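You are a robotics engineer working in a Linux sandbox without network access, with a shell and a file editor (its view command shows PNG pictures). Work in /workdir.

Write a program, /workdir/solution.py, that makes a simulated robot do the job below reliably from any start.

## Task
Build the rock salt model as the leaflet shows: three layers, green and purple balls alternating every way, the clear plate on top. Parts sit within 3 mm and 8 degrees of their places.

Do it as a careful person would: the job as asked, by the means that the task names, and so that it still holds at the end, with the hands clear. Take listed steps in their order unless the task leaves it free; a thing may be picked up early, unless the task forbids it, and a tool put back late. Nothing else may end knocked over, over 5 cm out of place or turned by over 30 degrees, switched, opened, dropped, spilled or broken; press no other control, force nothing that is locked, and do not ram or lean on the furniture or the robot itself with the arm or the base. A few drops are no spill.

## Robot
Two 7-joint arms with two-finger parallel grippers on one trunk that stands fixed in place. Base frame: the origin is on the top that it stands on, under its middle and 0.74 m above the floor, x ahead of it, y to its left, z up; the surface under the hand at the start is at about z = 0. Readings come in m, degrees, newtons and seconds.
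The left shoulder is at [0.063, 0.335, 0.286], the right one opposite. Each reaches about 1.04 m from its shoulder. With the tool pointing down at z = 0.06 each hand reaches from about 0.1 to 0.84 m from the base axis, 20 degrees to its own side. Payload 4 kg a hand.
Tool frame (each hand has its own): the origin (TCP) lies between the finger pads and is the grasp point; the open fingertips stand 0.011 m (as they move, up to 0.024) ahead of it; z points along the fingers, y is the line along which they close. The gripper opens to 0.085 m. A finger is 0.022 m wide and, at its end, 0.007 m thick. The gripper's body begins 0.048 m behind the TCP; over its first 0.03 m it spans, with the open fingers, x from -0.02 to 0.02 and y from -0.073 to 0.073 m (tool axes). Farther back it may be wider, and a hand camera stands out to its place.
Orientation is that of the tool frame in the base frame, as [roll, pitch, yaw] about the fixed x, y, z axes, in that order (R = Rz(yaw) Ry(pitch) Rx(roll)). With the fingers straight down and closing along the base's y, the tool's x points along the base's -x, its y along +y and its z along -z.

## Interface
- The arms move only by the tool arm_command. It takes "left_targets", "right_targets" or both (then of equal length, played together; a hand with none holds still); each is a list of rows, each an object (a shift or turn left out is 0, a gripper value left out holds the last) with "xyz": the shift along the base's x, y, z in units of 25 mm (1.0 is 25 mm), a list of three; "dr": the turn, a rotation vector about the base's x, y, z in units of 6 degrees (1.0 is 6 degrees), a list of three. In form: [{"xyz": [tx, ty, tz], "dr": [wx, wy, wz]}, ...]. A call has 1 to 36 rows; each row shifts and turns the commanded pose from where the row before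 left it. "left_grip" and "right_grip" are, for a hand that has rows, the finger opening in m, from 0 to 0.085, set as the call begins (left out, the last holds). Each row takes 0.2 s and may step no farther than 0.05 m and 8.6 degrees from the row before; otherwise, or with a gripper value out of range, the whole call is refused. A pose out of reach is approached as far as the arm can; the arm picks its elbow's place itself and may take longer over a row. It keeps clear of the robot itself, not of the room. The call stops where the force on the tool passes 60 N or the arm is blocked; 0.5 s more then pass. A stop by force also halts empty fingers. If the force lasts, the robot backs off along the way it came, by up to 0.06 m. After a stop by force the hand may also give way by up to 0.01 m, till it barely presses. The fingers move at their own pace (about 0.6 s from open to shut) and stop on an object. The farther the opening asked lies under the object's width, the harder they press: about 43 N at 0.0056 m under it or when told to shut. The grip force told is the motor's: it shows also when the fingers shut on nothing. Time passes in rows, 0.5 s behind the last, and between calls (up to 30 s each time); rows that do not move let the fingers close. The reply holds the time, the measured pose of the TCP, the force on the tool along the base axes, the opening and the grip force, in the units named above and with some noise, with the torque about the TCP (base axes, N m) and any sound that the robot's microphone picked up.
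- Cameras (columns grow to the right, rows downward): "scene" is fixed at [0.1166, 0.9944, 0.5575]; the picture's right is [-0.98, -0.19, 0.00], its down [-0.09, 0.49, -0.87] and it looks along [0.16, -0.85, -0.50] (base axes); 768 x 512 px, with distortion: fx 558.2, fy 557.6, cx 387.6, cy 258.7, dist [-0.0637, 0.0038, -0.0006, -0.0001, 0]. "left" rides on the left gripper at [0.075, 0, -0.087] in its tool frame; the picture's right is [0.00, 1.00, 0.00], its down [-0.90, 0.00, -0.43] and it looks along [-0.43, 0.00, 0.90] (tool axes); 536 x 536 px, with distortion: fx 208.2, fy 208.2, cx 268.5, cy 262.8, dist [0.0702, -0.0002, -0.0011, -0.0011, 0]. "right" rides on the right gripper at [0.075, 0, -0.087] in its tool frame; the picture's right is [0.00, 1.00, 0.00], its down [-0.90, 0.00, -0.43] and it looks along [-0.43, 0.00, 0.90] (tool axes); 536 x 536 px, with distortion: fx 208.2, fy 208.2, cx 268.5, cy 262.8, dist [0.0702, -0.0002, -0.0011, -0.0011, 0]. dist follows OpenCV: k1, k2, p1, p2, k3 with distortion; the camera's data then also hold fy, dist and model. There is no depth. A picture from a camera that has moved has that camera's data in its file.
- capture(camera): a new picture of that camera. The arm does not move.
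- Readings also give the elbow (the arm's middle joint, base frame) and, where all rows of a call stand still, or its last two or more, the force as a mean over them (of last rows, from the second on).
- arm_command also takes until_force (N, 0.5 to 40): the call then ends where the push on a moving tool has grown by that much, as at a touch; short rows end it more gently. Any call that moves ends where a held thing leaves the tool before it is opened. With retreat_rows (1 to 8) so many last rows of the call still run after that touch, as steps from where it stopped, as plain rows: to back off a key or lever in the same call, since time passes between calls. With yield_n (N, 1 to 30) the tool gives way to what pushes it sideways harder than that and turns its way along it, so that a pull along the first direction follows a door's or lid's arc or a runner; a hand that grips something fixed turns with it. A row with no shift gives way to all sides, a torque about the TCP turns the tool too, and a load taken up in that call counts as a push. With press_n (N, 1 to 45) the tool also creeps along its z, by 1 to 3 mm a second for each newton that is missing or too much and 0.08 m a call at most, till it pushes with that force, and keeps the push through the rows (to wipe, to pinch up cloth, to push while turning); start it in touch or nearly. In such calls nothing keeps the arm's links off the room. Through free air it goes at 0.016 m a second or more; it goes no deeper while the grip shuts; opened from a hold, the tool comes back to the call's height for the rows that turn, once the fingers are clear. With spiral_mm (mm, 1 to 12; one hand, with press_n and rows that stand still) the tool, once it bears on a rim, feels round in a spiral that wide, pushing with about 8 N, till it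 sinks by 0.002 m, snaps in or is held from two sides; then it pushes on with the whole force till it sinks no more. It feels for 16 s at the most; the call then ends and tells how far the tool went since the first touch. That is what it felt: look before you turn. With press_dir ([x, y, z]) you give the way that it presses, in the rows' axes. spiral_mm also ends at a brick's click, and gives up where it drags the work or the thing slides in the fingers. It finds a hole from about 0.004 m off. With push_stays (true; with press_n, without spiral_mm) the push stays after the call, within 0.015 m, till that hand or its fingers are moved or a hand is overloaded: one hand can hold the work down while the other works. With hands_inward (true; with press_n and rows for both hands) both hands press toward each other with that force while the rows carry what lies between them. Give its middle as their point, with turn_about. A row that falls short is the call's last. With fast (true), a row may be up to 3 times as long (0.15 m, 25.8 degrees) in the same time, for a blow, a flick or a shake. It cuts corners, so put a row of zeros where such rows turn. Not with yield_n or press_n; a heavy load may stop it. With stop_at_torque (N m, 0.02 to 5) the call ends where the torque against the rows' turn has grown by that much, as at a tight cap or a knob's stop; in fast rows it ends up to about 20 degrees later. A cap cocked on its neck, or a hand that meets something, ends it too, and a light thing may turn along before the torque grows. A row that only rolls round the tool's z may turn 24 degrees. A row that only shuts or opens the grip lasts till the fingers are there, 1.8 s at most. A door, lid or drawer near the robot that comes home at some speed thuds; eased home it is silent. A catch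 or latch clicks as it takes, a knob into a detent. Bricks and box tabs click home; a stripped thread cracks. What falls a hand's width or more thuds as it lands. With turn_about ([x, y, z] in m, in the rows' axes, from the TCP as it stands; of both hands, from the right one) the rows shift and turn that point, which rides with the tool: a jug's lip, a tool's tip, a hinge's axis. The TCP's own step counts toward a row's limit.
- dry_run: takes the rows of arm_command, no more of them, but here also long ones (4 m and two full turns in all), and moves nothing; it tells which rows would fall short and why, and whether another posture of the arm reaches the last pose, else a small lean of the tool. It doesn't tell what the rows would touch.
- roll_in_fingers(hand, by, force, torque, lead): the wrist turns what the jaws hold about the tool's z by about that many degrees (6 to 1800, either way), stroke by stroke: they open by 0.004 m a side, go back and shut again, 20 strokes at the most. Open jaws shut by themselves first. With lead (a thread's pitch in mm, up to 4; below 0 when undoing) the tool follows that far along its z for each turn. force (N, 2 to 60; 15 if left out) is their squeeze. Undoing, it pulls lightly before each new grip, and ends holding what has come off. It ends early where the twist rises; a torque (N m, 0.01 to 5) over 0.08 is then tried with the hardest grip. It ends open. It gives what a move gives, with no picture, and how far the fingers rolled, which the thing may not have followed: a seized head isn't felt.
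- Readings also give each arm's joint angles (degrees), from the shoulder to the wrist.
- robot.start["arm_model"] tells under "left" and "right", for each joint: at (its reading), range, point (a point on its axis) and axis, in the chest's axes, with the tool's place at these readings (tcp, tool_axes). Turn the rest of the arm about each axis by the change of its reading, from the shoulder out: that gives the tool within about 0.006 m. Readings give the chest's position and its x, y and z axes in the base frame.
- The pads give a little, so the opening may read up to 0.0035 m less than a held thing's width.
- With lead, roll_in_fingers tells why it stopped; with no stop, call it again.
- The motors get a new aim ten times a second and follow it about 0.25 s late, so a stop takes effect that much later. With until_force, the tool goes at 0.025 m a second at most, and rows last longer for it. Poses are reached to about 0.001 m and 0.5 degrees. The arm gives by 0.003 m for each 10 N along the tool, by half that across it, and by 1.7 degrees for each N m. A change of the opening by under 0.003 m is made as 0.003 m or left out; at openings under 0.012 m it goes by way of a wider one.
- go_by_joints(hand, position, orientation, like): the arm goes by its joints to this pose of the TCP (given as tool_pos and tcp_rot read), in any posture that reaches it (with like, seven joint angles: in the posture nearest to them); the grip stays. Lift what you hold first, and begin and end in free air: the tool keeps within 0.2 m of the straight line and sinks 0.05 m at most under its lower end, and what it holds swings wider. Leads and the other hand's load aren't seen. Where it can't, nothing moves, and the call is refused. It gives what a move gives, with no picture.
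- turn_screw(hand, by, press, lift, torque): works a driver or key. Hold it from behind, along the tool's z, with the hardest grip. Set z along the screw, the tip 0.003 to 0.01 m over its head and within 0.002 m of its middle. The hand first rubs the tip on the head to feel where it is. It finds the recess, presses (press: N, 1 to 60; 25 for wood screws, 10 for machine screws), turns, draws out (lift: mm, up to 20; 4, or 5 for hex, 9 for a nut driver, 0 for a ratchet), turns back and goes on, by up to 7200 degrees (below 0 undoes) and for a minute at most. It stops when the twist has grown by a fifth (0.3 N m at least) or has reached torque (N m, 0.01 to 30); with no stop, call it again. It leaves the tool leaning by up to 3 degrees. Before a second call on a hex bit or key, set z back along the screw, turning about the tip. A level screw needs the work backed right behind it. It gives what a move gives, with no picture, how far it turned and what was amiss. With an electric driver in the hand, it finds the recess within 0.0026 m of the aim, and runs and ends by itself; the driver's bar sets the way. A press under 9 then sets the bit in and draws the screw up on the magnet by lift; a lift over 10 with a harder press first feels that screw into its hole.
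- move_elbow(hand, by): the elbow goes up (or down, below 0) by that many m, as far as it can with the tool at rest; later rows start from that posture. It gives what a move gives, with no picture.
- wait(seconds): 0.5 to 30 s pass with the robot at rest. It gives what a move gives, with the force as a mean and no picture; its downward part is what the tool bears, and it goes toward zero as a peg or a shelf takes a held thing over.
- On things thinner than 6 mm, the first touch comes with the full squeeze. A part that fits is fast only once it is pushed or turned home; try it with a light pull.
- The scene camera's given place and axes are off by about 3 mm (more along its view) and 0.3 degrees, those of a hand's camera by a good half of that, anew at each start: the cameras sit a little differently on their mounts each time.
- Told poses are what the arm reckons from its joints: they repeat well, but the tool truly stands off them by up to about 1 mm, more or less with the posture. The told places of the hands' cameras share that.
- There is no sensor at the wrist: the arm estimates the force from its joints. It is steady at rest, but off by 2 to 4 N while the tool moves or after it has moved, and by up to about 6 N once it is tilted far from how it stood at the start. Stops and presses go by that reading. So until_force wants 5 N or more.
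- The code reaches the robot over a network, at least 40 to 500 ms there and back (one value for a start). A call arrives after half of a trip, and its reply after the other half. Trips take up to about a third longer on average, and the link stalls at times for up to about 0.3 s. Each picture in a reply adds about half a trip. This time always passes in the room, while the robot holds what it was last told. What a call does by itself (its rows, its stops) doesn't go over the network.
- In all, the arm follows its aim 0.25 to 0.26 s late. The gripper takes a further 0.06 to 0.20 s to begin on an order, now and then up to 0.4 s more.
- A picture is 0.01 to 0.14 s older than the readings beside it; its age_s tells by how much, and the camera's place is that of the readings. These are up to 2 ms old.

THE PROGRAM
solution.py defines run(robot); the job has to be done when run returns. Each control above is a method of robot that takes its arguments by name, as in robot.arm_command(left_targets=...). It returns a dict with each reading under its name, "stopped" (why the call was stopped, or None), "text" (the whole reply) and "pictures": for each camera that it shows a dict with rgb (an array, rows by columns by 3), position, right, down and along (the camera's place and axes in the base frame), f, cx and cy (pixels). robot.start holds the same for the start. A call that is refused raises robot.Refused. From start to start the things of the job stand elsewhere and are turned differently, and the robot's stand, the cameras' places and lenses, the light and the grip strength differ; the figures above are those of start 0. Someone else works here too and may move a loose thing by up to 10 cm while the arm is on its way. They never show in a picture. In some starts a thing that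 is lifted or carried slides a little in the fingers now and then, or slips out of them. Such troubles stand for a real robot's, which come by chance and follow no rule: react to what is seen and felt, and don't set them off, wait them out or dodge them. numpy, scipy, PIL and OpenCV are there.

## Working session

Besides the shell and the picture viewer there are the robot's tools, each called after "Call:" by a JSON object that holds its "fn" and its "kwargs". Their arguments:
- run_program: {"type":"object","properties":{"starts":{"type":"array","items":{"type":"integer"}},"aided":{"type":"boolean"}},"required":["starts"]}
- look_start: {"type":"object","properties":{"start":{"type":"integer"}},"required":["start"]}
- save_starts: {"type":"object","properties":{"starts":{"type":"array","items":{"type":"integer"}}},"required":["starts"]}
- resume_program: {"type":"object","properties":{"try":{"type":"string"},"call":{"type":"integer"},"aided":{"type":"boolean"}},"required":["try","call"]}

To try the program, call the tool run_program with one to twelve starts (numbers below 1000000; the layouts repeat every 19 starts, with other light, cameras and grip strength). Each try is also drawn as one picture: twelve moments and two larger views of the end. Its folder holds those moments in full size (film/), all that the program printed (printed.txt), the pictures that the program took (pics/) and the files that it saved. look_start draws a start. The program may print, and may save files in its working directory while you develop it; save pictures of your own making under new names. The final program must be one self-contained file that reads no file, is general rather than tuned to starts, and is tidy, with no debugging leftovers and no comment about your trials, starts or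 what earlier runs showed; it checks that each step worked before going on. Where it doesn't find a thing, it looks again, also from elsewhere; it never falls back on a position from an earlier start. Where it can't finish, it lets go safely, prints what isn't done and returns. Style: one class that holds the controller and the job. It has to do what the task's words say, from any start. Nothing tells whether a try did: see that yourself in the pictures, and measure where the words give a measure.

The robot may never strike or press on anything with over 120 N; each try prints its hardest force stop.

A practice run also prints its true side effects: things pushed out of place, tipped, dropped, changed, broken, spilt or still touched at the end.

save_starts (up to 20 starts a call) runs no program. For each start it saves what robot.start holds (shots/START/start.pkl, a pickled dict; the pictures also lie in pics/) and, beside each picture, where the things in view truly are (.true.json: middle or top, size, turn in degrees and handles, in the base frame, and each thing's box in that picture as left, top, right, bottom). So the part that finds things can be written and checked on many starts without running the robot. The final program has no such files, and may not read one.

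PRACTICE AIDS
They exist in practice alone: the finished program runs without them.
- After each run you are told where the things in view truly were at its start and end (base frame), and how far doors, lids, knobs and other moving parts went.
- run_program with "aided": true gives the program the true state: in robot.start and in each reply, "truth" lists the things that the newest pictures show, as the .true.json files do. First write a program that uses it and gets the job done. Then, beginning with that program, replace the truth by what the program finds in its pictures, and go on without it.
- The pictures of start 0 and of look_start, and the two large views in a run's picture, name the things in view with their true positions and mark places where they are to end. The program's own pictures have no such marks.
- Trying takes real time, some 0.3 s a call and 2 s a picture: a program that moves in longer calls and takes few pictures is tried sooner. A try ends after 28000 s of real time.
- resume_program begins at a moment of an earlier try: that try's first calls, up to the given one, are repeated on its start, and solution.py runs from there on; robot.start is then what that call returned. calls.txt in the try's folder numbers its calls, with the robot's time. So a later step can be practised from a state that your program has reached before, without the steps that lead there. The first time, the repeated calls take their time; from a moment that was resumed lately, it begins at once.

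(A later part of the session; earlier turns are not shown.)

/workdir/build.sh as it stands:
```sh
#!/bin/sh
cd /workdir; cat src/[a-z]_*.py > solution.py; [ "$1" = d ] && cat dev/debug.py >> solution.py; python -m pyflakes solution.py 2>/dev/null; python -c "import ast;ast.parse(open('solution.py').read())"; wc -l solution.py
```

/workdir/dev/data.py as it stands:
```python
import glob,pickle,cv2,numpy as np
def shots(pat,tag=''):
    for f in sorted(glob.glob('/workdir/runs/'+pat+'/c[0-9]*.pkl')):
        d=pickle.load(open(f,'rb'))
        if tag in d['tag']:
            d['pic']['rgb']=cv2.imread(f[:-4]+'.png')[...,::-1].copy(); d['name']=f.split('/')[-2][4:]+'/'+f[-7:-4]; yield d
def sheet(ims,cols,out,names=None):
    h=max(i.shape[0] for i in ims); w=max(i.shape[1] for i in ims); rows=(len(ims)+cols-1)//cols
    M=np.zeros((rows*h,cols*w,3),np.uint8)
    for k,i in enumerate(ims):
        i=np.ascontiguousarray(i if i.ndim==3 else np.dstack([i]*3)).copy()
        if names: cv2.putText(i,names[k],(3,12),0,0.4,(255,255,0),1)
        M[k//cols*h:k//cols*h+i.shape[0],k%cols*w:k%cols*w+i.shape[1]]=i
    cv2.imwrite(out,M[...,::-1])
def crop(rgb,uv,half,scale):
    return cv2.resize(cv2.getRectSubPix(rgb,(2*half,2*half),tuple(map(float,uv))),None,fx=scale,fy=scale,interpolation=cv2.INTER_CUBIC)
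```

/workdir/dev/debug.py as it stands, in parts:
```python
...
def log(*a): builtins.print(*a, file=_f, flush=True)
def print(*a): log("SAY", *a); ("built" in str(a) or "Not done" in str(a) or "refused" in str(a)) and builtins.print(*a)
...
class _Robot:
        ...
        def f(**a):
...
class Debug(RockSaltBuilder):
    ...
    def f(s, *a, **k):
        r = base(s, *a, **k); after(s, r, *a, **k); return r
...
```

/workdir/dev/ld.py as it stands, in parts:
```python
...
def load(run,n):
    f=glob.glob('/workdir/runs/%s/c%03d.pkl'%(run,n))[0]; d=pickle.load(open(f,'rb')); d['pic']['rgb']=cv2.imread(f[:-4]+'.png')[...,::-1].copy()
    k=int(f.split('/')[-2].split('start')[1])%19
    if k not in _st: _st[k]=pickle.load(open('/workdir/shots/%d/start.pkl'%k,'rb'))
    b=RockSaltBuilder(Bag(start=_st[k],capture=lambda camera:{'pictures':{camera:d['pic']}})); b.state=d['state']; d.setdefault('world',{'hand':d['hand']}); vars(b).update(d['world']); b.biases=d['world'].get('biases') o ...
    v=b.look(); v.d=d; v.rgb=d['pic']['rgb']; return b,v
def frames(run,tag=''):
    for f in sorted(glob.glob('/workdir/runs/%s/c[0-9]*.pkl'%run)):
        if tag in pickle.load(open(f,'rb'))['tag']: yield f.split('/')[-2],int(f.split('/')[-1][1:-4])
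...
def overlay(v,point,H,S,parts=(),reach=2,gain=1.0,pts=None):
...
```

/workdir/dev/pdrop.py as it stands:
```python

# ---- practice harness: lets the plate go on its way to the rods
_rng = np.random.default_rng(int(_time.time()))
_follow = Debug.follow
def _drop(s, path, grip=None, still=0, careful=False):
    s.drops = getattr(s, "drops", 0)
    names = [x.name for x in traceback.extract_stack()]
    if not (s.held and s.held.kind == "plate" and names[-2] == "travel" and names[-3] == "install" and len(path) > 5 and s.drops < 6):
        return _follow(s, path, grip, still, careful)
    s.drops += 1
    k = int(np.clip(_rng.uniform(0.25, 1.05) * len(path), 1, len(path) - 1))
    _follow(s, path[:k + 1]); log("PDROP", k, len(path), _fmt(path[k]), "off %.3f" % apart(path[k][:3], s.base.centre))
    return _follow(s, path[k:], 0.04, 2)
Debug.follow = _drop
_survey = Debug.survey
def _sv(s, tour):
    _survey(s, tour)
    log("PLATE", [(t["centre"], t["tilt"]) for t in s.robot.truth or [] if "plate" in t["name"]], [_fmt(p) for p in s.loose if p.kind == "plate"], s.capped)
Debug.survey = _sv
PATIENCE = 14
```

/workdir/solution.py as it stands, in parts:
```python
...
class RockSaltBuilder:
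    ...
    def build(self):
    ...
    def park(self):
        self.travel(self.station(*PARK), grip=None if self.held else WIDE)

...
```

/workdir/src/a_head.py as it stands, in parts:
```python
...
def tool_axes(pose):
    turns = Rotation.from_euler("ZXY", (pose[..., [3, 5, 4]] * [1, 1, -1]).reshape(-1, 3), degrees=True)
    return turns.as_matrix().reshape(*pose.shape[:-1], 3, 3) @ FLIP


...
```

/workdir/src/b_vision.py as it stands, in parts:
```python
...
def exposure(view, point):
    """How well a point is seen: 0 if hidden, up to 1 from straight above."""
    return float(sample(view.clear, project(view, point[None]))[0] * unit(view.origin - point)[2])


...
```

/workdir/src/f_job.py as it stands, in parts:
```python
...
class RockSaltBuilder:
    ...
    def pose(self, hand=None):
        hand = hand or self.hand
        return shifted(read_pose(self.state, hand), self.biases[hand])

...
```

Call:
{"fn": "run_program", "kwargs": {"starts": [82,83,84,86,87,88,89,90], "aided": true}}

```text
start 82: the program crashed; ended at 657 s after 316 calls; force stops 0; side effects: lattice plate is still touched; picture: runs/018_start82/film.png
truly, at the start (base frame, m): lattice base middle [0.271, 0.167, 0.083], turned 131.0 degrees; green chloride ball middle [0.196, -0.064, 0.022], turned 1.0 degrees; purple sodium ball middle [0.216, -0.266, 0.022], turned -93.0 degrees; green chloride ball middle [0.249, 0.03, 0.034], turned -179.0 degrees; purple sodium ball middle [0.396, 0.028, 0.022], turned -177.0 degrees; purple sodium ball middle [0.408, 0.319, 0.022], turned -75.0 degrees; green chloride ball middle [0.379, -0.073, 0.022], turned -107.0 degrees; purple sodium ball middle [0.379, 0.488, 0.022], turned -158.0 degrees; green chloride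 ball middle [0.4, 0.083, 0.022], turned 11.0 degrees; green chloride ball middle [0.277, 0.522, 0.022], turned 14.0 degrees; purple sodium ball middle [0.296, 0.415, 0.034], turned -19.0 degrees; green chloride ball middle [0.408, 0.24, 0.022], turned -154.0 degrees; purple sodium ball middle [0.422, 0.361, 0.022], turned 132.0 degrees; top plate middle [0.253, -0.193, 0.014], turned 10.0 degrees; leaflet middle [0.562, 0.264, 0.133], turned -91.0 degrees; peg board middle [0.293, -0.043, 0.014], turned -91.0 degrees
truly, at the end (base frame, m): lattice base middle [0.271, 0.167, 0.083], turned 131.0 degrees; green chloride ball middle [0.272, 0.198, 0.086], turned 178.0 degrees; purple sodium ball middle [0.273, 0.198, 0.13], turned 133.0 degrees; green chloride ball middle [0.302, 0.165, 0.042], turned 68.0 degrees; purple sodium ball middle [0.273, 0.198, 0.042], turned 92.0 degrees; purple sodium ball middle [0.24, 0.169, 0.086], turned 104.0 degrees; green chloride ball middle [0.269, 0.136, 0.086], turned -38.0 degrees; purple sodium ball middle [0.269, 0.136, 0.042], turned 67.0 degrees; green chloride ball middle [0.24, 0.169, 0.042], turned -105.0 degrees; green chloride ball middle [0.24, 0.169, 0.13], turned -169.0 degrees; purple sodium ball middle [0.269, 0.136, 0.13], turned -115.0 degrees; green chloride ball middle [0.302, 0.166, 0.13], turned -8.0 degrees; purple sodium ball middle [0.302, 0.165, 0.086], turned 45.0 degrees; top plate middle [0.264, 0.002, 0.2], turned -71.0 degrees; peg board middle [0.293, -0.043, 0.014], turned -91.0 degrees; collection rack middle [0.355, -0.755, 0.042], turned -90.0 degrees
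Traceback (most recent call last):
  File "solution.py", line 1634, in run
    try: r.b.run()
         ~~~~~~~^^
  File "solution.py", line 922, in run
    self.build()
    ~~~~~~~~~~^^
  File "solution.py", line 941, in build
    self.install()
    ~~~~~~~~~~~~^^
  File "solution.py", line 991, in install
    if not plan or misses == len(NUDGES) or not self.travel(plan.over):
                                                ~~~~~~~~~~~^^^^^^^^^^^
  File "solution.py", line 1479, in travel
    arrived = self.follow(self.plan_travel(goal, heights if self.leaflet and self.base else (HIGH,)), grip=grip, still=2)
  File "solution.py", line 1648, in _drop
    _follow(s, path[:k + 1]); log("PDROP", k, len(path), _fmt(path[k]), "off %.3f" % apart(path[k], s.base.centre))
                                                                                     ~~~~~^^^^^^^^^^^^^^^^^^^^^^^^
  File "solution.py", line 109, in apart
    return np.linalg.norm((a - b)[..., :2], axis=-1)
                           ~~^~~
ValueError: operands could not be broadcast together with shapes (6,) (3,)

start 83: the program crashed; ended at 663 s after 366 calls; force stops 0; side effects: lattice plate is still touched; picture: runs/018_start83/film.png
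truly, at the start (base frame, m): lattice base middle [0.255, 0.18, 0.083], turned -90.0 degrees; green chloride ball middle [0.346, -0.082, 0.022], turned 82.0 degrees; purple sodium ball middle [0.164, 0.118, 0.022], turned -167.0 degrees; green chloride ball middle [0.149, 0.169, 0.022], turned 73.0 degrees; purple sodium ball middle [0.201, -0.27, 0.022], turned -59.0 degrees; purple sodium ball middle [0.146, 0.284, 0.022], turned 108.0 degrees; green chloride ball middle [0.338, -0.186, 0.022], turned -22.0 degrees; purple sodium ball middle [0.215, 0.283, 0.022], turned 8.0 degrees; green chloride ball middle [0.356, 0.142, 0.022], turned -165.0 degrees; green chloride ball middle [0.223, 0.434, 0.034], turned -49.0 degrees; purple sodium ball middle [0.166, 0.525, 0.022], turned -12.0 degrees; green chloride ball middle [0.361, 0.436, 0.022], turned -110.0 degrees; purple sodium ball middle [0.275, 0.527, 0.022], turned -54.0 degrees; top plate middle [0.121, 0.022, 0.014], turned 102.0 degrees; leaflet middle [0.546, 0.055, 0.133], turned -99.0 degrees; peg board middle [0.283, 0.005, 0.014], turned -95.0 degrees
truly, at the end (base frame, m): lattice base middle [0.255, 0.18, 0.083], turned -90.0 degrees; green chloride ball middle [0.277, 0.202, 0.086], turned -34.0 degrees; purple sodium ball middle [0.278, 0.202, 0.042], turned 68.0 degrees; green chloride ball middle [0.277, 0.158, 0.042], turned 65.0 degrees; purple sodium ball middle [0.278, 0.202, 0.13], turned -37.0 degrees; purple sodium ball middle [0.233, 0.159, 0.13], turned -34.0 degrees; green chloride ball middle [0.233, 0.158, 0.086], turned -169.0 degrees; purple sodium ball middle [0.233, 0.158, 0.042], turned -119.0 degrees; green chloride ball middle [0.233, 0.202, 0.042], turned 15.0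 degrees; green chloride ball middle [0.233, 0.203, 0.13], turned 106.0 degrees; purple sodium ball middle [0.233, 0.201, 0.086], turned 22.0 degrees; green chloride ball middle [0.278, 0.158, 0.13], turned 159.0 degrees; purple sodium ball middle [0.277, 0.158, 0.086], turned -93.0 degrees; top plate middle [0.199, 0.114, 0.247], turned 147.0 degrees; peg board middle [0.283, 0.005, 0.014], turned -95.0 degrees; peg board middle [0.259, 0.407, 0.014], turned -92.0 degrees
Traceback (most recent call last):
  File "solution.py", line 1634, in run
    try: r.b.run()
         ~~~~~~~^^
  File "solution.py", line 922, in run
    self.build()
    ~~~~~~~~~~^^
  File "solution.py", line 941, in build
    self.install()
    ~~~~~~~~~~~~^^
  File "solution.py", line 991, in install
    if not plan or misses == len(NUDGES) or not self.travel(plan.over):
                                                ~~~~~~~~~~~^^^^^^^^^^^
  File "solution.py", line 1479, in travel
    arrived = self.follow(self.plan_travel(goal, heights if self.leaflet and self.base else (HIGH,)), grip=grip, still=2)
  File "solution.py", line 1648, in _drop
    _follow(s, path[:k + 1]); log("PDROP", k, len(path), _fmt(path[k]), "off %.3f" % apart(path[k], s.base.centre))
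                                                                                     ~~~~~^^^^^^^^^^^^^^^^^^^^^^^^
  File "solution.py", line 109, in apart
    return np.linalg.norm((a - b)[..., :2], axis=-1)
                           ~~^~~
ValueError: operands could not be broadcast together with shapes (6,) (3,)

start 84: the program crashed; ended at 797 s after 441 calls; force stops 0; side effects: lattice plate is still touched; picture: runs/018_start84/film.png
truly, at the start (base frame, m): lattice base middle [0.282, 0.086, 0.083], turned 170.0 degrees; green chloride ball middle [0.273, -0.2, 0.034], turned -90.0 degrees; purple sodium ball middle [0.404, 0.02, 0.022], turned 47.0 degrees; green chloride ball middle [0.399, -0.07, 0.022], turned -3.0 degrees; purple sodium ball middle [0.191, -0.335, 0.022], turned -94.0 degrees; purple sodium ball middle [0.216, -0.168, 0.022], turned -93.0 degrees; green chloride ball middle [0.168, 0.113, 0.022], turned 49.0 degrees; purple sodium ball middle [0.402, 0.398, 0.022], turned -39.0 degrees; green chloride ball middle [0.374, 0.315, 0.022], turned -5.0 degrees; green chloride ball middle [0.247, 0.433, 0.022], turned -122.0 degrees; purple sodium ball middle [0.2, -0.041, 0.022], turned 24.0 degrees; green chloride ball middle [0.179, 0.387, 0.022], turned 18.0 degrees; purple sodium ball middle [0.196, 0.323, 0.022], turned -142.0 degrees; top plate middle [0.278, -0.377, 0.014], turned 23.0 degrees; leaflet middle [0.586, 0.079, 0.133], turned -74.0 degrees; peg board middle [0.301, -0.12, 0.014], turned -88.0 degrees
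truly, at the end (base frame, m): lattice base middle [0.282, 0.086, 0.083], turned 170.0 degrees; green chloride ball middle [0.299, 0.061, 0.086], turned -26.0 degrees; purple sodium ball middle [0.3, 0.06, 0.042], turned 53.0 degrees; green chloride ball middle [0.307, 0.103, 0.042], turned 89.0 degrees; purple sodium ball middle [0.264, 0.112, 0.13], turned -84.0 degrees; purple sodium ball middle [0.256, 0.067, 0.086], turned 89.0 degrees; green chloride ball middle [0.256, 0.068, 0.042], turned 50.0 degrees; purple sodium ball middle [0.307, 0.104, 0.086], turned -41.0 degrees; green chloride ball middle [0.264, 0.111, 0.086], turned -64.0 degrees; green chloride ball middle [0.256, 0.068, 0.13], turned 92.0 degrees; purple sodium ball middle [0.264, 0.111, 0.042], turned 114.0 degrees; green chloride ball middle [0.307, 0.103, 0.13], turned 20.0 degrees; purple sodium ball middle [0.3, 0.06, 0.13], turned -174.0 degrees; top plate middle [0.378, -0.162, 0.199], turned 102.0 degrees; peg board middle [0.301, -0.12, 0.014], turned -88.0 degrees; leaflet middle [0.586, 0.079, 0.133], turned -74.0 degrees
plate: not held
plate: not held
Traceback (most recent call last):
  File "solution.py", line 1634, in run
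    try: r.b.run()
         ~~~~~~~^^
  File "solution.py", line 922, in run
    self.build()
    ~~~~~~~~~~^^
  File "solution.py", line 941, in build
    self.install()
    ~~~~~~~~~~~~^^
  File "solution.py", line 991, in install
    if not plan or misses == len(NUDGES) or not self.travel(plan.over):
                                                ~~~~~~~~~~~^^^^^^^^^^^
  File "solution.py", line 1479, in travel
    arrived = self.follow(self.plan_travel(goal, heights if self.leaflet and self.base else (HIGH,)), grip=grip, still=2)
  File "solution.py", line 1648, in _drop
    _follow(s, path[:k + 1]); log("PDROP", k, len(path), _fmt(path[k]), "off %.3f" % apart(path[k], s.base.centre))
                                                                                     ~~~~~^^^^^^^^^^^^^^^^^^^^^^^^
  File "solution.py", line 109, in apart
    return np.linalg.norm((a - b)[..., :2], axis=-1)
                           ~~^~~
ValueError: operands could not be broadcast together with shapes (6,) (3,)

start 86: the program crashed; ended at 1331 s after 609 calls; force stops 0; side effects: lattice plate is still touched; picture: runs/018_start86/film.png
truly, at the start (base frame, m): lattice base middle [0.335, 0.063, 0.083], turned 89.0 degrees; green chloride ball middle [0.146, 0.012, 0.022], turned -11.0 degrees; purple sodium ball middle [0.122, 0.057, 0.022], turned 173.0 degrees; green chloride ball middle [0.296, -0.352, 0.022], turned -91.0 degrees; purple sodium ball middle [0.334, 0.181, 0.022], turned -109.0 degrees; purple sodium ball middle [0.162, -0.36, 0.022], turned 80.0 degrees; green chloride ball middle [0.333, -0.119, 0.022], turned -88.0 degrees; purple sodium ball middle [0.212, 0.436, 0.022], turned 79.0 degrees; green chloride ball middle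 [0.373, -0.064, 0.022], turned -137.0 degrees; green chloride ball middle [0.165, 0.386, 0.022], turned -9.0 degrees; purple sodium ball middle [0.141, 0.21, 0.022], turned -102.0 degrees; green chloride ball middle [0.321, 0.227, 0.022], turned 7.0 degrees; purple sodium ball middle [0.156, 0.136, 0.022], turned -106.0 degrees; top plate middle [0.053, -0.188, 0.014], turned -100.0 degrees; leaflet middle [0.554, 0.131, 0.133], turned -91.0 degrees; peg board middle [0.245, -0.13, 0.014], turned -90.0 degrees
truly, at the end (base frame, m): lattice base middle [0.335, 0.063, 0.083], turned 89.0 degrees; green chloride ball middle [0.356, 0.041, 0.13], turned -81.0 degrees; purple sodium ball middle [0.314, 0.086, 0.086], turned 2.0 degrees; green chloride ball middle [0.314, 0.086, 0.13], turned -123.0 degrees; purple sodium ball middle [0.357, 0.085, 0.042], turned -26.0 degrees; purple sodium ball middle [0.358, 0.085, 0.13], turned 147.0 degrees; green chloride ball middle [0.357, 0.085, 0.086], turned 173.0 degrees; purple sodium ball middle [0.313, 0.042, 0.13], turned -59.0 degrees; green chloride ball middle [0.357, 0.041, 0.042], turned 45.0 degrees; green chloride ball middle [0.313, 0.042, 0.086], turned 165.0 degrees; purple sodium ball middle [0.356, 0.041, 0.086], turned -122.0 degrees; green chloride ball middle [0.314, 0.086, 0.042], turned 148.0 degrees; purple sodium ball middle [0.312, 0.042, 0.042], turned -105.0 degrees; top plate middle [0.346, -0.002, 0.196], turned -88.0 degrees; peg board middle [0.245, -0.13, 0.014], turned -90.0 degrees; leaflet middle [0.554, 0.131, 0.133], turned -91.0 degrees
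green: not held
green: not held
green: not held
Traceback (most recent call last):
  File "solution.py", line 1634, in run
    try: r.b.run()
         ~~~~~~~^^
  File "solution.py", line 922, in run
    self.build()
    ~~~~~~~~~~^^
  File "solution.py", line 941, in build
    self.install()
    ~~~~~~~~~~~~^^
  File "solution.py", line 991, in install
    if not plan or misses == len(NUDGES) or not self.travel(plan.over):
                                                ~~~~~~~~~~~^^^^^^^^^^^
  File "solution.py", line 1479, in travel
    arrived = self.follow(self.plan_travel(goal, heights if self.leaflet and self.base else (HIGH,)), grip=grip, still=2)
  File "solution.py", line 1648, in _drop
    _follow(s, path[:k + 1]); log("PDROP", k, len(path), _fmt(path[k]), "off %.3f" % apart(path[k], s.base.centre))
                                                                                     ~~~~~^^^^^^^^^^^^^^^^^^^^^^^^
  File "solution.py", line 109, in apart
    return np.linalg.norm((a - b)[..., :2], axis=-1)
                           ~~^~~
ValueError: operands could not be broadcast together with shapes (6,) (3,)

start 87: the program crashed; ended at 1091 s after 521 calls; force stops 0; side effects: lattice plate is still touched; picture: runs/018_start87/film.png
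truly, at the start (base frame, m): lattice base middle [0.333, 0.166, 0.083], turned -88.0 degrees; green chloride ball middle [0.469, 0.06, 0.022], turned 128.0 degrees; purple sodium ball middle [0.28, -0.247, 0.022], turned 42.0 degrees; green chloride ball middle [0.351, -0.259, 0.022], turned -168.0 degrees; purple sodium ball middle [0.451, -0.039, 0.022], turned -21.0 degrees; purple sodium ball middle [0.355, -0.026, 0.034], turned 26.0 degrees; green chloride ball middle [0.408, -0.146, 0.022], turned 92.0 degrees; purple sodium ball middle [0.443, 0.29, 0.022], turned 13.0 degrees; green chloride ball middle [0.317, 0.441, 0.022], turned 135.0 degrees; green chloride ball middle [0.217, 0.139, 0.022], turned 45.0 degrees; purple sodium ball middle [0.346, 0.349, 0.034], turned -74.0 degrees; green chloride ball middle [0.267, 0.291, 0.022], turned -60.0 degrees; purple sodium ball middle [0.267, 0.342, 0.022], turned -132.0 degrees; top plate middle [0.111, 0.012, 0.014], turned -100.0 degrees; leaflet middle [0.655, 0.182, 0.133], turned -87.0 degrees; peg board middle [0.345, 0.34, 0.014], turned -90.0 degrees
truly, at the end (base frame, m): lattice base middle [0.333, 0.166, 0.083], turned -88.0 degrees; green chloride ball middle [0.355, 0.145, 0.042], turned -57.0 degrees; purple sodium ball middle [0.31, 0.187, 0.086], turned 43.0 degrees; green chloride ball middle [0.311, 0.143, 0.086], turned 99.0 degrees; purple sodium ball middle [0.354, 0.188, 0.042], turned 61.0 degrees; purple sodium ball middle [0.312, 0.143, 0.042], turned 43.0 degrees; green chloride ball middle [0.354, 0.188, 0.086], turned 148.0 degrees; purple sodium ball middle [0.356, 0.144, 0.086], turned -114.0 degrees; green chloride ball middle [0.309, 0.186, 0.13], turned 122.0 degrees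; green chloride ball middle [0.309, 0.186, 0.042], turned -139.0 degrees; purple sodium ball middle [0.354, 0.189, 0.13], turned 101.0 degrees; green chloride ball middle [0.356, 0.144, 0.13], turned 152.0 degrees; purple sodium ball middle [0.312, 0.143, 0.13], turned 63.0 degrees; top plate middle [0.313, 0.151, 0.196], turned -170.0 degrees; peg board middle [0.345, 0.34, 0.014], turned -90.0 degrees; peg board middle [0.351, -0.046, 0.014], turned -101.0 degrees
green: not held
purple: not held
green: not held
green: not held
Traceback (most recent call last):
  File "solution.py", line 1634, in run
    try: r.b.run()
         ~~~~~~~^^
  File "solution.py", line 922, in run
    self.build()
    ~~~~~~~~~~^^
  File "solution.py", line 941, in build
    self.install()
    ~~~~~~~~~~~~^^
  File "solution.py", line 991, in install
    if not plan or misses == len(NUDGES) or not self.travel(plan.over):
                                                ~~~~~~~~~~~^^^^^^^^^^^
  File "solution.py", line 1479, in travel
    arrived = self.follow(self.plan_travel(goal, heights if self.leaflet and self.base else (HIGH,)), grip=grip, still=2)
  File "solution.py", line 1648, in _drop
    _follow(s, path[:k + 1]); log("PDROP", k, len(path), _fmt(path[k]), "off %.3f" % apart(path[k], s.base.centre))
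                                                                                     ~~~~~^^^^^^^^^^^^^^^^^^^^^^^^
  File "solution.py", line 109, in apart
    return np.linalg.norm((a - b)[..., :2], axis=-1)
                           ~~^~~
ValueError: operands could not be broadcast together with shapes (6,) (3,)

start 88: the program crashed; ended at 740 s after 352 calls; force stops 0; side effects: lattice plate is still touched; picture: runs/018_start88/film.png
truly, at the start (base frame, m): lattice base middle [0.456, 0.029, 0.083], turned -114.0 degrees; green chloride ball middle [0.46, 0.212, 0.022], turned 133.0 degrees; purple sodium ball middle [0.232, -0.176, 0.022], turned 179.0 degrees; green chloride ball middle [0.258, -0.229, 0.022], turned 93.0 degrees; purple sodium ball middle [0.426, -0.233, 0.022], turned -107.0 degrees; purple sodium ball middle [0.408, -0.156, 0.022], turned -87.0 degrees; green chloride ball middle [0.325, -0.14, 0.034], turned 19.0 degrees; purple sodium ball middle [0.299, 0.378, 0.022], turned 17.0 degrees; green chloride ball middle [0.289, 0.146, 0.022], turned -171.0 degrees; green chloride ball middle [0.237, 0.143, 0.022], turned 93.0 degrees; purple sodium ball middle [0.23, 0.012, 0.022], turned -178.0 degrees; green chloride ball middle [0.245, 0.351, 0.022], turned 35.0 degrees; purple sodium ball middle [0.223, 0.101, 0.022], turned 87.0 degrees; top plate middle [0.205, -0.327, 0.014], turned -133.0 degrees; peg board middle [0.345, -0.18, 0.014], turned -90.0 degrees; peg board middle [0.342, 0.249, 0.014], turned -87.0 degrees
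truly, at the end (base frame, m): lattice base middle [0.456, 0.029, 0.083], turned -114.0 degrees; green chloride ball middle [0.426, 0.017, 0.086], turned 138.0 degrees; purple sodium ball middle [0.467, 0.0, 0.086], turned 80.0 degrees; green chloride ball middle [0.467, 0.0, 0.13], turned 55.0 degrees; purple sodium ball middle [0.444, 0.058, 0.086], turned -2.0 degrees; purple sodium ball middle [0.485, 0.041, 0.13], turned 8.0 degrees; green chloride ball middle [0.485, 0.04, 0.086], turned -121.0 degrees; purple sodium ball middle [0.426, 0.018, 0.13], turned -171.0 degrees; green chloride ball middle [0.467, 0.0, 0.042], turned 39.0 degrees; green chloride ball middle [0.445, 0.058, 0.042], turned -94.0 degrees; purple sodium ball middle [0.427, 0.017, 0.042], turned -11.0 degrees; green chloride ball middle [0.444, 0.058, 0.13], turned 126.0 degrees; purple sodium ball middle [0.484, 0.04, 0.042], turned 167.0 degrees; top plate middle [0.412, -0.019, 0.197], turned -114.0 degrees; peg board middle [0.345, -0.18, 0.014], turned -90.0 degrees; leaflet middle [0.678, 0.073, 0.133], turned -93.0 degrees
plate: not held
Traceback (most recent call last):
  File "solution.py", line 1634, in run
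    try: r.b.run()
         ~~~~~~~^^
  File "solution.py", line 922, in run
    self.build()
    ~~~~~~~~~~^^
  File "solution.py", line 941, in build
    self.install()
    ~~~~~~~~~~~~^^
  File "solution.py", line 991, in install
    if not plan or misses == len(NUDGES) or not self.travel(plan.over):
                                                ~~~~~~~~~~~^^^^^^^^^^^
  File "solution.py", line 1479, in travel
    arrived = self.follow(self.plan_travel(goal, heights if self.leaflet and self.base else (HIGH,)), grip=grip, still=2)
  File "solution.py", line 1648, in _drop
    _follow(s, path[:k + 1]); log("PDROP", k, len(path), _fmt(path[k]), "off %.3f" % apart(path[k], s.base.centre))
                                                                                     ~~~~~^^^^^^^^^^^^^^^^^^^^^^^^
  File "solution.py", line 109, in apart
    return np.linalg.norm((a - b)[..., :2], axis=-1)
                           ~~^~~
ValueError: operands could not be broadcast together with shapes (6,) (3,)

start 89: the program crashed; ended at 700 s after 350 calls; force stops 0; side effects: lattice plate is still touched; picture: runs/018_start89/film.png
truly, at the start (base frame, m): lattice base middle [0.287, 0.008, 0.083], turned 84.0 degrees; green chloride ball middle [0.166, -0.133, 0.022], turned -115.0 degrees; purple sodium ball middle [0.398, -0.073, 0.022], turned -172.0 degrees; green chloride ball middle [0.389, -0.15, 0.016], turned 87.0 degrees; purple sodium ball middle [0.371, -0.288, 0.022], turned -12.0 degrees; purple sodium ball middle [0.243, -0.335, 0.022], turned 165.0 degrees; green chloride ball middle [0.283, -0.11, 0.022], turned -30.0 degrees; purple sodium ball middle [0.171, 0.139, 0.022], turned 14.0 degrees; green chloride ball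 middle [0.388, 0.135, 0.022], turned -132.0 degrees; green chloride ball middle [0.222, 0.202, 0.022], turned 97.0 degrees; purple sodium ball middle [0.386, 0.076, 0.022], turned -10.0 degrees; green chloride ball middle [0.375, 0.279, 0.022], turned 9.0 degrees; purple sodium ball middle [0.218, 0.149, 0.022], turned -91.0 degrees; top plate middle [0.416, -0.384, 0.014], turned 174.0 degrees; leaflet middle [0.625, -0.1, 0.133], turned -93.0 degrees; peg board middle [0.295, -0.24, 0.014], turned -84.0 degrees
truly, at the end (base frame, m): lattice base middle [0.287, 0.008, 0.083], turned 84.0 degrees; green chloride ball middle [0.311, 0.029, 0.086], turned 54.0 degrees; purple sodium ball middle [0.267, 0.032, 0.086], turned -10.0 degrees; green chloride ball middle [0.266, 0.032, 0.13], turned 109.0 degrees; purple sodium ball middle [0.311, 0.028, 0.13], turned 42.0 degrees; purple sodium ball middle [0.263, -0.011, 0.13], turned -125.0 degrees; green chloride ball middle [0.262, -0.011, 0.086], turned 178.0 degrees; purple sodium ball middle [0.311, 0.029, 0.042], turned -86.0 degrees; green chloride ball middle [0.267, 0.032, 0.042], turned 46.0 degrees; green chloride ball middle [0.307, -0.015, 0.042], turned 53.0 degrees; purple sodium ball middle [0.262, -0.012, 0.042], turned -114.0 degrees; green chloride ball middle [0.307, -0.016, 0.13], turned -87.0 degrees; purple sodium ball middle [0.306, -0.016, 0.086], turned 37.0 degrees; top plate middle [0.287, 0.008, 0.195], turned 175.0 degrees; peg board middle [0.295, 0.19, 0.014], turned -90.0 degrees; peg board middle [0.295, -0.24, 0.014], turned -84.0 degrees
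Traceback (most recent call last):
  File "solution.py", line 1634, in run
    try: r.b.run()
         ~~~~~~~^^
  File "solution.py", line 922, in run
    self.build()
    ~~~~~~~~~~^^
  File "solution.py", line 941, in build
    self.install()
    ~~~~~~~~~~~~^^
  File "solution.py", line 991, in install
    if not plan or misses == len(NUDGES) or not self.travel(plan.over):
                                                ~~~~~~~~~~~^^^^^^^^^^^
  File "solution.py", line 1479, in travel
    arrived = self.follow(self.plan_travel(goal, heights if self.leaflet and self.base else (HIGH,)), grip=grip, still=2)
  File "solution.py", line 1648, in _drop
    _follow(s, path[:k + 1]); log("PDROP", k, len(path), _fmt(path[k]), "off %.3f" % apart(path[k], s.base.centre))
                                                                                     ~~~~~^^^^^^^^^^^^^^^^^^^^^^^^
  File "solution.py", line 109, in apart
    return np.linalg.norm((a - b)[..., :2], axis=-1)
                           ~~^~~
ValueError: operands could not be broadcast together with shapes (6,) (3,)

start 90: the program crashed; ended at 969 s after 428 calls; force stops 0; side effects: lattice plate is still touched; picture: runs/018_start90/film.png
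truly, at the start (base frame, m): lattice base middle [0.291, 0.049, 0.083], turned 84.0 degrees; green chloride ball middle [0.168, -0.365, 0.022], turned 79.0 degrees; purple sodium ball middle [0.336, -0.321, 0.022], turned -17.0 degrees; green chloride ball middle [0.123, -0.142, 0.022], turned 128.0 degrees; purple sodium ball middle [0.253, -0.138, 0.034], turned -147.0 degrees; purple sodium ball middle [0.237, -0.181, 0.034], turned 102.0 degrees; green chloride ball middle [0.153, 0.057, 0.022], turned 55.0 degrees; purple sodium ball middle [0.256, 0.366, 0.022], turned 66.0 degrees; green chloride ball middle [0.354, 0.21, 0.022], turned -169.0 degrees; green chloride ball middle [0.151, -0.078, 0.022], turned 88.0 degrees; purple sodium ball middle [0.342, 0.287, 0.022], turned -79.0 degrees; green chloride ball middle [0.172, -0.01, 0.022], turned 151.0 degrees; purple sodium ball middle [0.14, 0.196, 0.022], turned 54.0 degrees; top plate middle [0.365, -0.247, 0.014], turned -104.0 degrees; leaflet middle [0.559, 0.079, 0.133], turned -97.0 degrees; peg board middle [0.245, -0.18, 0.014], turned -90.0 degrees
truly, at the end (base frame, m): lattice base middle [0.291, 0.049, 0.083], turned 84.0 degrees; green chloride ball middle [0.311, 0.025, 0.13], turned 27.0 degrees; purple sodium ball middle [0.267, 0.029, 0.13], turned -5.0 degrees; green chloride ball middle [0.272, 0.073, 0.13], turned -111.0 degrees; purple sodium ball middle [0.267, 0.029, 0.042], turned 47.0 degrees; purple sodium ball middle [0.31, 0.025, 0.086], turned -152.0 degrees; green chloride ball middle [0.31, 0.025, 0.042], turned -124.0 degrees; purple sodium ball middle [0.271, 0.073, 0.086], turned 82.0 degrees; green chloride ball middle [0.271, 0.073, 0.042], turned 30.0 degrees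; green chloride ball middle [0.266, 0.029, 0.086], turned -3.0 degrees; purple sodium ball middle [0.315, 0.068, 0.042], turned 3.0 degrees; green chloride ball middle [0.315, 0.068, 0.086], turned -36.0 degrees; purple sodium ball middle [0.315, 0.069, 0.13], turned 108.0 degrees; top plate middle [0.292, 0.049, 0.211], turned -8.0 degrees; leaflet middle [0.559, 0.079, 0.133], turned -97.0 degrees; peg board middle [0.245, 0.24, 0.014], turned -90.0 degrees
purple: not held
Traceback (most recent call last):
  File "solution.py", line 1634, in run
    try: r.b.run()
         ~~~~~~~^^
  File "solution.py", line 922, in run
    self.build()
    ~~~~~~~~~~^^
  File "solution.py", line 941, in build
    self.install()
    ~~~~~~~~~~~~^^
  File "solution.py", line 991, in install
    if not plan or misses == len(NUDGES) or not self.travel(plan.over):
                                                ~~~~~~~~~~~^^^^^^^^^^^
  File "solution.py", line 1479, in travel
    arrived = self.follow(self.plan_travel(goal, heights if self.leaflet and self.base else (HIGH,)), grip=grip, still=2)
  File "solution.py", line 1648, in _drop
    _follow(s, path[:k + 1]); log("PDROP", k, len(path), _fmt(path[k]), "off %.3f" % apart(path[k], s.base.centre))
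                                                                                     ~~~~~^^^^^^^^^^^^^^^^^^^^^^^^
  File "solution.py", line 109, in apart
    return np.linalg.norm((a - b)[..., :2], axis=-1)
                           ~~^~~
ValueError: operands could not be broadcast together with shapes (6,) (3,)
```

```bash
cd /workdir && sed -i 's/apart(path\[k\], s.base.centre)/apart(path[k][:3], s.base.centre)/' dev/pdrop.py && cat > dev/mkres.py <<'E'
"""usage: mkres.py harness.py RUN...  builds a solution.py that goes on from the moment the 12th ball is seated"""
import sys,os,re,base64,zlib
args=sys.argv[1:]
exec(open('/workdir/dev/ld.py').read())
W=[]
for run in args[1:]:
    P=[(int(f[-7:-4]),pickle.load(open(f,'rb'))) for f in sorted(glob.glob('/workdir/runs/%s/c[0-9]*.pkl'%run))]
    n,d=[(n,d) for n,d in P if d['tag']=='confirm' and d['world']['stacks'].sum()==11][-1]
    b,v=load(run,n); w=dict(d['world'],state=d['state'],arms=b.arms,stacks=np.full(4,3),capped=False,unsure=False,setbacks=[])
    W.append((list(d['pic']['position']),w))
    print(run,re.search(r'#(\d+) pic %d\n'%n,open('/workdir/runs/%s/log.txt'%run).read()).group(1))
os.system("cd /workdir && ./build.sh d >/dev/null && sed -i 's/s.n > 260/s.n > 200/' solution.py && cat %s >> solution.py"%args[0])
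open('/workdir/solution.py','a').write('''
import base64, zlib
def run(robot):
    W = pickle.loads(zlib.decompress(base64.b64decode(%r)))
    here = [np.array(p["position"]) for p in robot.start["pictures"].values()]
    w = min(W, key=lambda w: min(np.linalg.norm(h - w[0]) for h in here))[1]
    r = _Robot(robot); r.b = b = Debug.__new__(Debug); vars(b).update(w); b.robot = r
    try: b.build(); b.park(); builtins.print("capped", b.capped, "drops", getattr(b, "drops", 0))
    except Exception: log(traceback.format_exc()); builtins.print("EXC", traceback.format_exc()[-300:])
    log("END calls", r.calls, "pics", r.n)
'''%base64.b64encode(zlib.compress(pickle.dumps(W))).decode())
E
sed -i 's/^def print(\*a): log("SAY", \*a); .*/def print(*a): log("SAY", *a); ("built" in str(a) or "Not done" in str(a) or "refused" in str(a)) and builtins.print(*a)/' dev/debug.py
python dev/mkres.py dev/pdrop.py 018_start8{2,3,4,6,7,8,9} 018_start90; for r in 84 88; do grep -A1 "^PLATE\|plate: not" runs/018_start$r/log.txt | grep "PLATE" | cut -c1-200; done
```

```text
018_start82 301
018_start83 344
018_start84 348
018_start86 570
018_start87 508
018_start88 302
018_start89 325
018_start90 417
PLATE [([0.278, -0.377, 0.014], 0)] ['{kind=plate centre=[0.2805 -0.3794 -0.0000] ax=[-0.  0.  1.]}'] False
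PLATE [([0.285, -0.381, 0.014], 0)] ['{kind=plate centre=[0.2865 -0.3796 0.0000] ax=[-0. -0.  1.]}'] False
PLATE [([0.287, -0.38, 0.014], 0)] ['{kind=plate centre=[0.2892 -0.3794 -0.0000] ax=[-0.  0.  1.]}'] False
PLATE [([0.205, -0.327, 0.014], 0)] ['{kind=plate centre=[0.2053 -0.3266 0.0000] ax=[0. 0. 1.]}'] False
PLATE [([0.21, -0.235, 0.014], 0)] ['{kind=plate centre=[0.2104 -0.2342 -0.0000] ax=[-0. -0.  1.]}'] False
```

```bash
cd /workdir && for r in 84 88; do grep -B9 "plate: not" runs/018_start$r/log.txt | grep "hold\|FAIL\|measure\|PICK" | cut -c1-210; done
```

```text
measure True {kind=plate centre=[0.2778 -0.3752 0.0000] ax=[0. 0. 1.]} true-est [ 0.2 -1.8 14. ] tilt 0
hold 0.018 0.0199 {kind=plate centre=[0.0035 -0.0000 0.0347] ax=[-0.18  0.   -0.98]}
  #360 t608 r m 5 [0.2803 -0.3770 0.2300 -29.8 -10.0 -0.0985] err [   0.6    0.4 -165.9] [0. 0. 0.] F [-0.4, 1.7, 0.5] w 0.0104 J [ 26  35  58 138 -46  42  39] de 0.25 FAIL stopped in row 1 (right hand): the he
measure True {kind=plate centre=[0.2865 -0.3832 0.0000] ax=[ 0. -0.  1.]} true-est [-1.5  2.2 14. ] tilt 0
hold 0.018 0.0196 {kind=plate centre=[0.0075 0.0000 0.0340] ax=[-0.35  0.   -0.94]}
  #402 t702 l m 6 [0.2873 -0.3784 0.2300 75.2 -20.2 -0.1877] err [  0.2  -0.4 -37.1] [0. 0. 0.] F [0.9, 1.7, -1.1] w 0.0104 J [  69   55    6   43  -19   67 -136] de 0.01 FAIL stopped in row 5 (left hand): the 
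measure True {kind=plate centre=[0.2024 -0.3296 0.0000] ax=[ 0. -0.  1.]} true-est [ 2.6  2.6 14. ] tilt 0
hold 0.018 0.0199 {kind=plate centre=[0.0068 -0.0000 0.0349] ax=[-0.34  0.01 -0.94]}
  #314 t632 l m 4 [0.1841 -0.1765 0.2300 37.6 -19.8 -0.3764] err [  3.8 -19.2   0.2] [ 1.2 -0.4 -0.4] F [1.5, -0.1, -2.0] w 0.0109 J [  44   36  -36   82    2   59 -113] de 0.10 FAIL stopped in row 4 (left hand
```

Call:
{"fn": "resume_program", "kwargs": {"try": "018_start82", "call": 301, "aided": true}}

```text
start 82: the program ran to its end; ended at 1053 s after 137 calls; force stops 0; side effects: none; picture: runs/019_start82/film.png
truly, at the start (base frame, m): lattice base middle [0.271, 0.167, 0.083], turned 131.0 degrees; green chloride ball middle [0.196, -0.064, 0.022], turned 1.0 degrees; purple sodium ball middle [0.216, -0.266, 0.022], turned -93.0 degrees; green chloride ball middle [0.249, 0.03, 0.034], turned -179.0 degrees; purple sodium ball middle [0.396, 0.028, 0.022], turned -177.0 degrees; purple sodium ball middle [0.408, 0.319, 0.022], turned -75.0 degrees; green chloride ball middle [0.379, -0.073, 0.022], turned -107.0 degrees; purple sodium ball middle [0.379, 0.488, 0.022], turned -158.0 degrees; green chloride ball middle [0.4, 0.083, 0.022], turned 11.0 degrees; green chloride ball middle [0.277, 0.522, 0.022], turned 14.0 degrees; purple sodium ball middle [0.296, 0.415, 0.034], turned -19.0 degrees; green chloride ball middle [0.408, 0.24, 0.022], turned -154.0 degrees; purple sodium ball middle [0.422, 0.361, 0.022], turned 132.0 degrees; top plate middle [0.253, -0.193, 0.014], turned 10.0 degrees; leaflet middle [0.562, 0.264, 0.133], turned -91.0 degrees; peg board middle [0.293, -0.043, 0.014], turned -91.0 degrees
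truly, at the end (base frame, m): lattice base middle [0.271, 0.167, 0.083], turned 131.0 degrees; green chloride ball middle [0.272, 0.198, 0.086], turned 178.0 degrees; purple sodium ball middle [0.273, 0.198, 0.13], turned 133.0 degrees; green chloride ball middle [0.302, 0.165, 0.042], turned 68.0 degrees; purple sodium ball middle [0.273, 0.198, 0.042], turned 92.0 degrees; purple sodium ball middle [0.24, 0.169, 0.086], turned 104.0 degrees; green chloride ball middle [0.269, 0.136, 0.086], turned -36.0 degrees; purple sodium ball middle [0.269, 0.136, 0.042], turned 67.0 degrees; green chloride ball middle [0.24, 0.169, 0.042], turned -105.0 degrees; green chloride ball middle [0.24, 0.169, 0.13], turned -169.0 degrees; purple sodium ball middle [0.269, 0.136, 0.13], turned -115.0 degrees; green chloride ball middle [0.302, 0.166, 0.13], turned -8.0 degrees; purple sodium ball middle [0.302, 0.165, 0.086], turned 45.0 degrees; top plate middle [0.302, 0.065, 0.014], turned -167.0 degrees; collection rack middle [0.355, -0.755, 0.042], turned -90.0 degrees; peg board middle [0.234, 0.387, 0.014], turned -117.0 degrees
capped False drops 1
```

```bash
cd /workdir; grep "PDROP\|PLATE\|^PICK\|GIVE\|measure\|END" runs/019_start82/log.txt | cut -c1-190 | head -20; python - <<'E'
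import glob,re,collections
G=collections.defaultdict(lambda:[0,0,[]])
for f in sorted(glob.glob('/workdir/runs/0*/log.txt')):
    cur=None
    for l in open(f):
        if l.startswith('hold'):
            cur=None
            if 'plate' in l:
                ax=[float(x) for x in re.search(r'ax=\[(.*?)\]',l).group(1).split()]; c=[float(x) for x in re.search(r'centre=\[(.*?)\]',l).group(1).split()]
                cur=round(ax[0],1); G[cur][0]+=1; G[cur][2].append(float(l.split()[2] if l.split()[2][0]=='0' else l.split()[1]))
        if 'left the tool' in l and cur is not None: G[cur][1]+=1; cur=None
for k in sorted(G): print(k,G[k][:2],min(G[k][2]),max(G[k][2]))
E
```

```text
PICK {part={kind=plate centre=[0.2510 -0.1903 -0.0000] ax=[-0. -0.  1.]} hand=left rough=False pose=[0.2510 -0.1903 0.0355 60.0 0.0000 0.0000] cost=0.320} [3 3 3 3]
measure True {kind=plate centre=[0.2515 -0.1938 -0.0000] ax=[-0. -0.  1.]} true-est [ 1.5  0.8 14. ] tilt 0
measure True {kind=plate centre=[0.2519 -0.1949 -0.0000] ax=[-0. -0.  1.]} true-est [ 1.1  1.9 14. ] tilt 0
measure True {kind=plate centre=[0.2524 -0.1951 -0.0000] ax=[-0. -0.  1.]} true-est [ 0.6  2.1 14. ] tilt 0
PDROP 20 23 [0.2689 0.1337 0.2179 -74.6 0.0088 0.2001] off 0.033
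PLATE [([0.302, 0.065, 0.014], 180)] [] False
PLATE [([0.302, 0.065, 0.014], 180)] [] False
PLATE [([0.302, 0.065, 0.014], 180)] [] False
PLATE [([0.302, 0.065, 0.014], 180)] [] False
PLATE [([0.302, 0.065, 0.014], 180)] [] False
END calls 137 pics 54Traceback (most recent call last):
  File "<stdin>", line 10, in <module>
ValueError: could not convert string to float: '{kind=plate'
```

```bash
cd /workdir && python - <<'E'
import glob,re,collections
G=collections.defaultdict(lambda:[0,0,[]])
for f in sorted(glob.glob('/workdir/runs/0*/log.txt')):
    cur=None
    for l in open(f):
        if l.startswith('hold'):
            cur=None
            if 'plate' in l:
                ax=[float(x) for x in re.search(r'ax=\[(.*?)\]',l).group(1).split()]
                cur=round(ax[0],1); G[cur][0]+=1; G[cur][2].append(float(l.split('{')[0].split()[-1]))
        if 'left the tool' in l and cur is not None: G[cur][1]+=1; cur=None
for k in sorted(G): print(k,G[k][:2],min(G[k][2]),max(G[k][2]))
E
cat > dev/t2.py <<'E'
exec(open('/workdir/dev/ld.py').read())
ims=[]
for run,n in frames('019_start82'):
    b,v=load(run,n); p=np.array([0.302,0.065,0.02])
    if n>3 and exposure(v,p)>0.8: ims.append((np.linalg.norm(v.origin-p),overlay(v,p,40,5,gain=1.2)))
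ims=[i for _,i in sorted(ims,key=lambda x:x[0])][:8:2]
b,v=load('019_start82',2); ims.append(overlay(v,np.array([0.252,-0.195,0.015]),100,2,gain=1.2))
cv2.imwrite('/tmp/a.png',np.hstack(ims)[...,::-1])
E
python dev/t2.py
```

```text
Traceback (most recent call last):
  File "<stdin>", line 10, in <module>
ValueError: could not convert string to float: 'hold'
```

View /tmp/a.png

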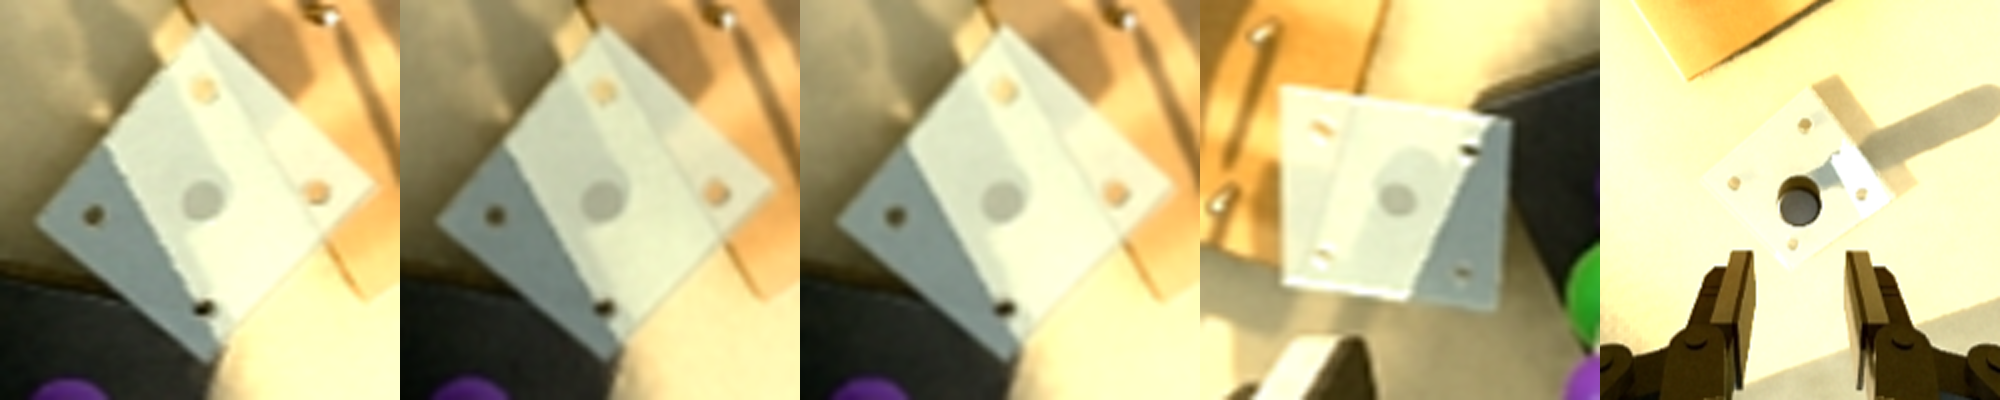

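```bash
cd /workdir && python - <<'E'
import glob,re,collections
G=collections.defaultdict(lambda:[0,0,[]]); B=collections.defaultdict(lambda:[0,0])
for f in sorted(glob.glob('/workdir/runs/0*/log.txt')):
    cur=None
    for l in open(f):
        if l.startswith('hold'):
            cur=None; m=re.search(r'ax=\[(.*?)\]',l)
            if not m: continue
            ax=[float(x) for x in m.group(1).split()]; w=l.split('{')[0].split()[-1]
            cur=G[round(ax[0],1)] if 'plate' in l else B[min(round(abs(ax[0])*3),2)]
            cur[0]+=1
            if 'plate' in l and w!='hold': cur[2].append(float(w))
        if 'left the tool' in l and cur is not None: cur[1]+=1; cur=None
for k in sorted(G): print(k,G[k][:2],G[k][2] and (min(G[k][2]),max(G[k][2])))
print(dict(B))
E
cat > dev/t2.py <<'E'
exec(open('/workdir/dev/ld.py').read())
ims=[]
for run in ('018_start84','018_start88','017_start79'):
  for _,n in frames(run):
    d=pickle.load(open('runs/%s/c%03d.pkl'%(run,n),'rb')); w=d['world']
    if w['held'] and w['held'].kind=='plate' or d['tag']=='pick' and w['stacks'].sum()==12 and d['pic']['position'][2]<0.14:
        b,v=load(run,n); p=b.pose(); ims.append(overlay(v,p[:3]+tool_axes(p)[:,2]*0.02,70,3,gain=1.5)); cv2.putText(ims[-1],'%s %d lean %.0f'%(run[-2:],n,p[4]),(5,20),0,0.6,(255,0,0),2)
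ims=ims[:10]
while len(ims)%5: ims.append(ims[0]*0)
cv2.imwrite('/tmp/a.png',np.vstack([np.hstack(ims[i:i+5]) for i in range(0,len(ims),5)])[...,::-1])
E
python dev/t2.py
```

```text
-0.5 [2, 0] (0.0195, 0.0196)
-0.3 [7, 2] (0.0196, 0.0201)
-0.2 [15, 1] (0.0195, 0.02)
0.0 [37, 1] (0.0195, 0.0201)
0.2 [2, 0] (0.0196, 0.0201)
0.3 [1, 0] (0.0201, 0.0201)
{0: [774, 23], 1: [179, 8], 2: [113, 4]}
```

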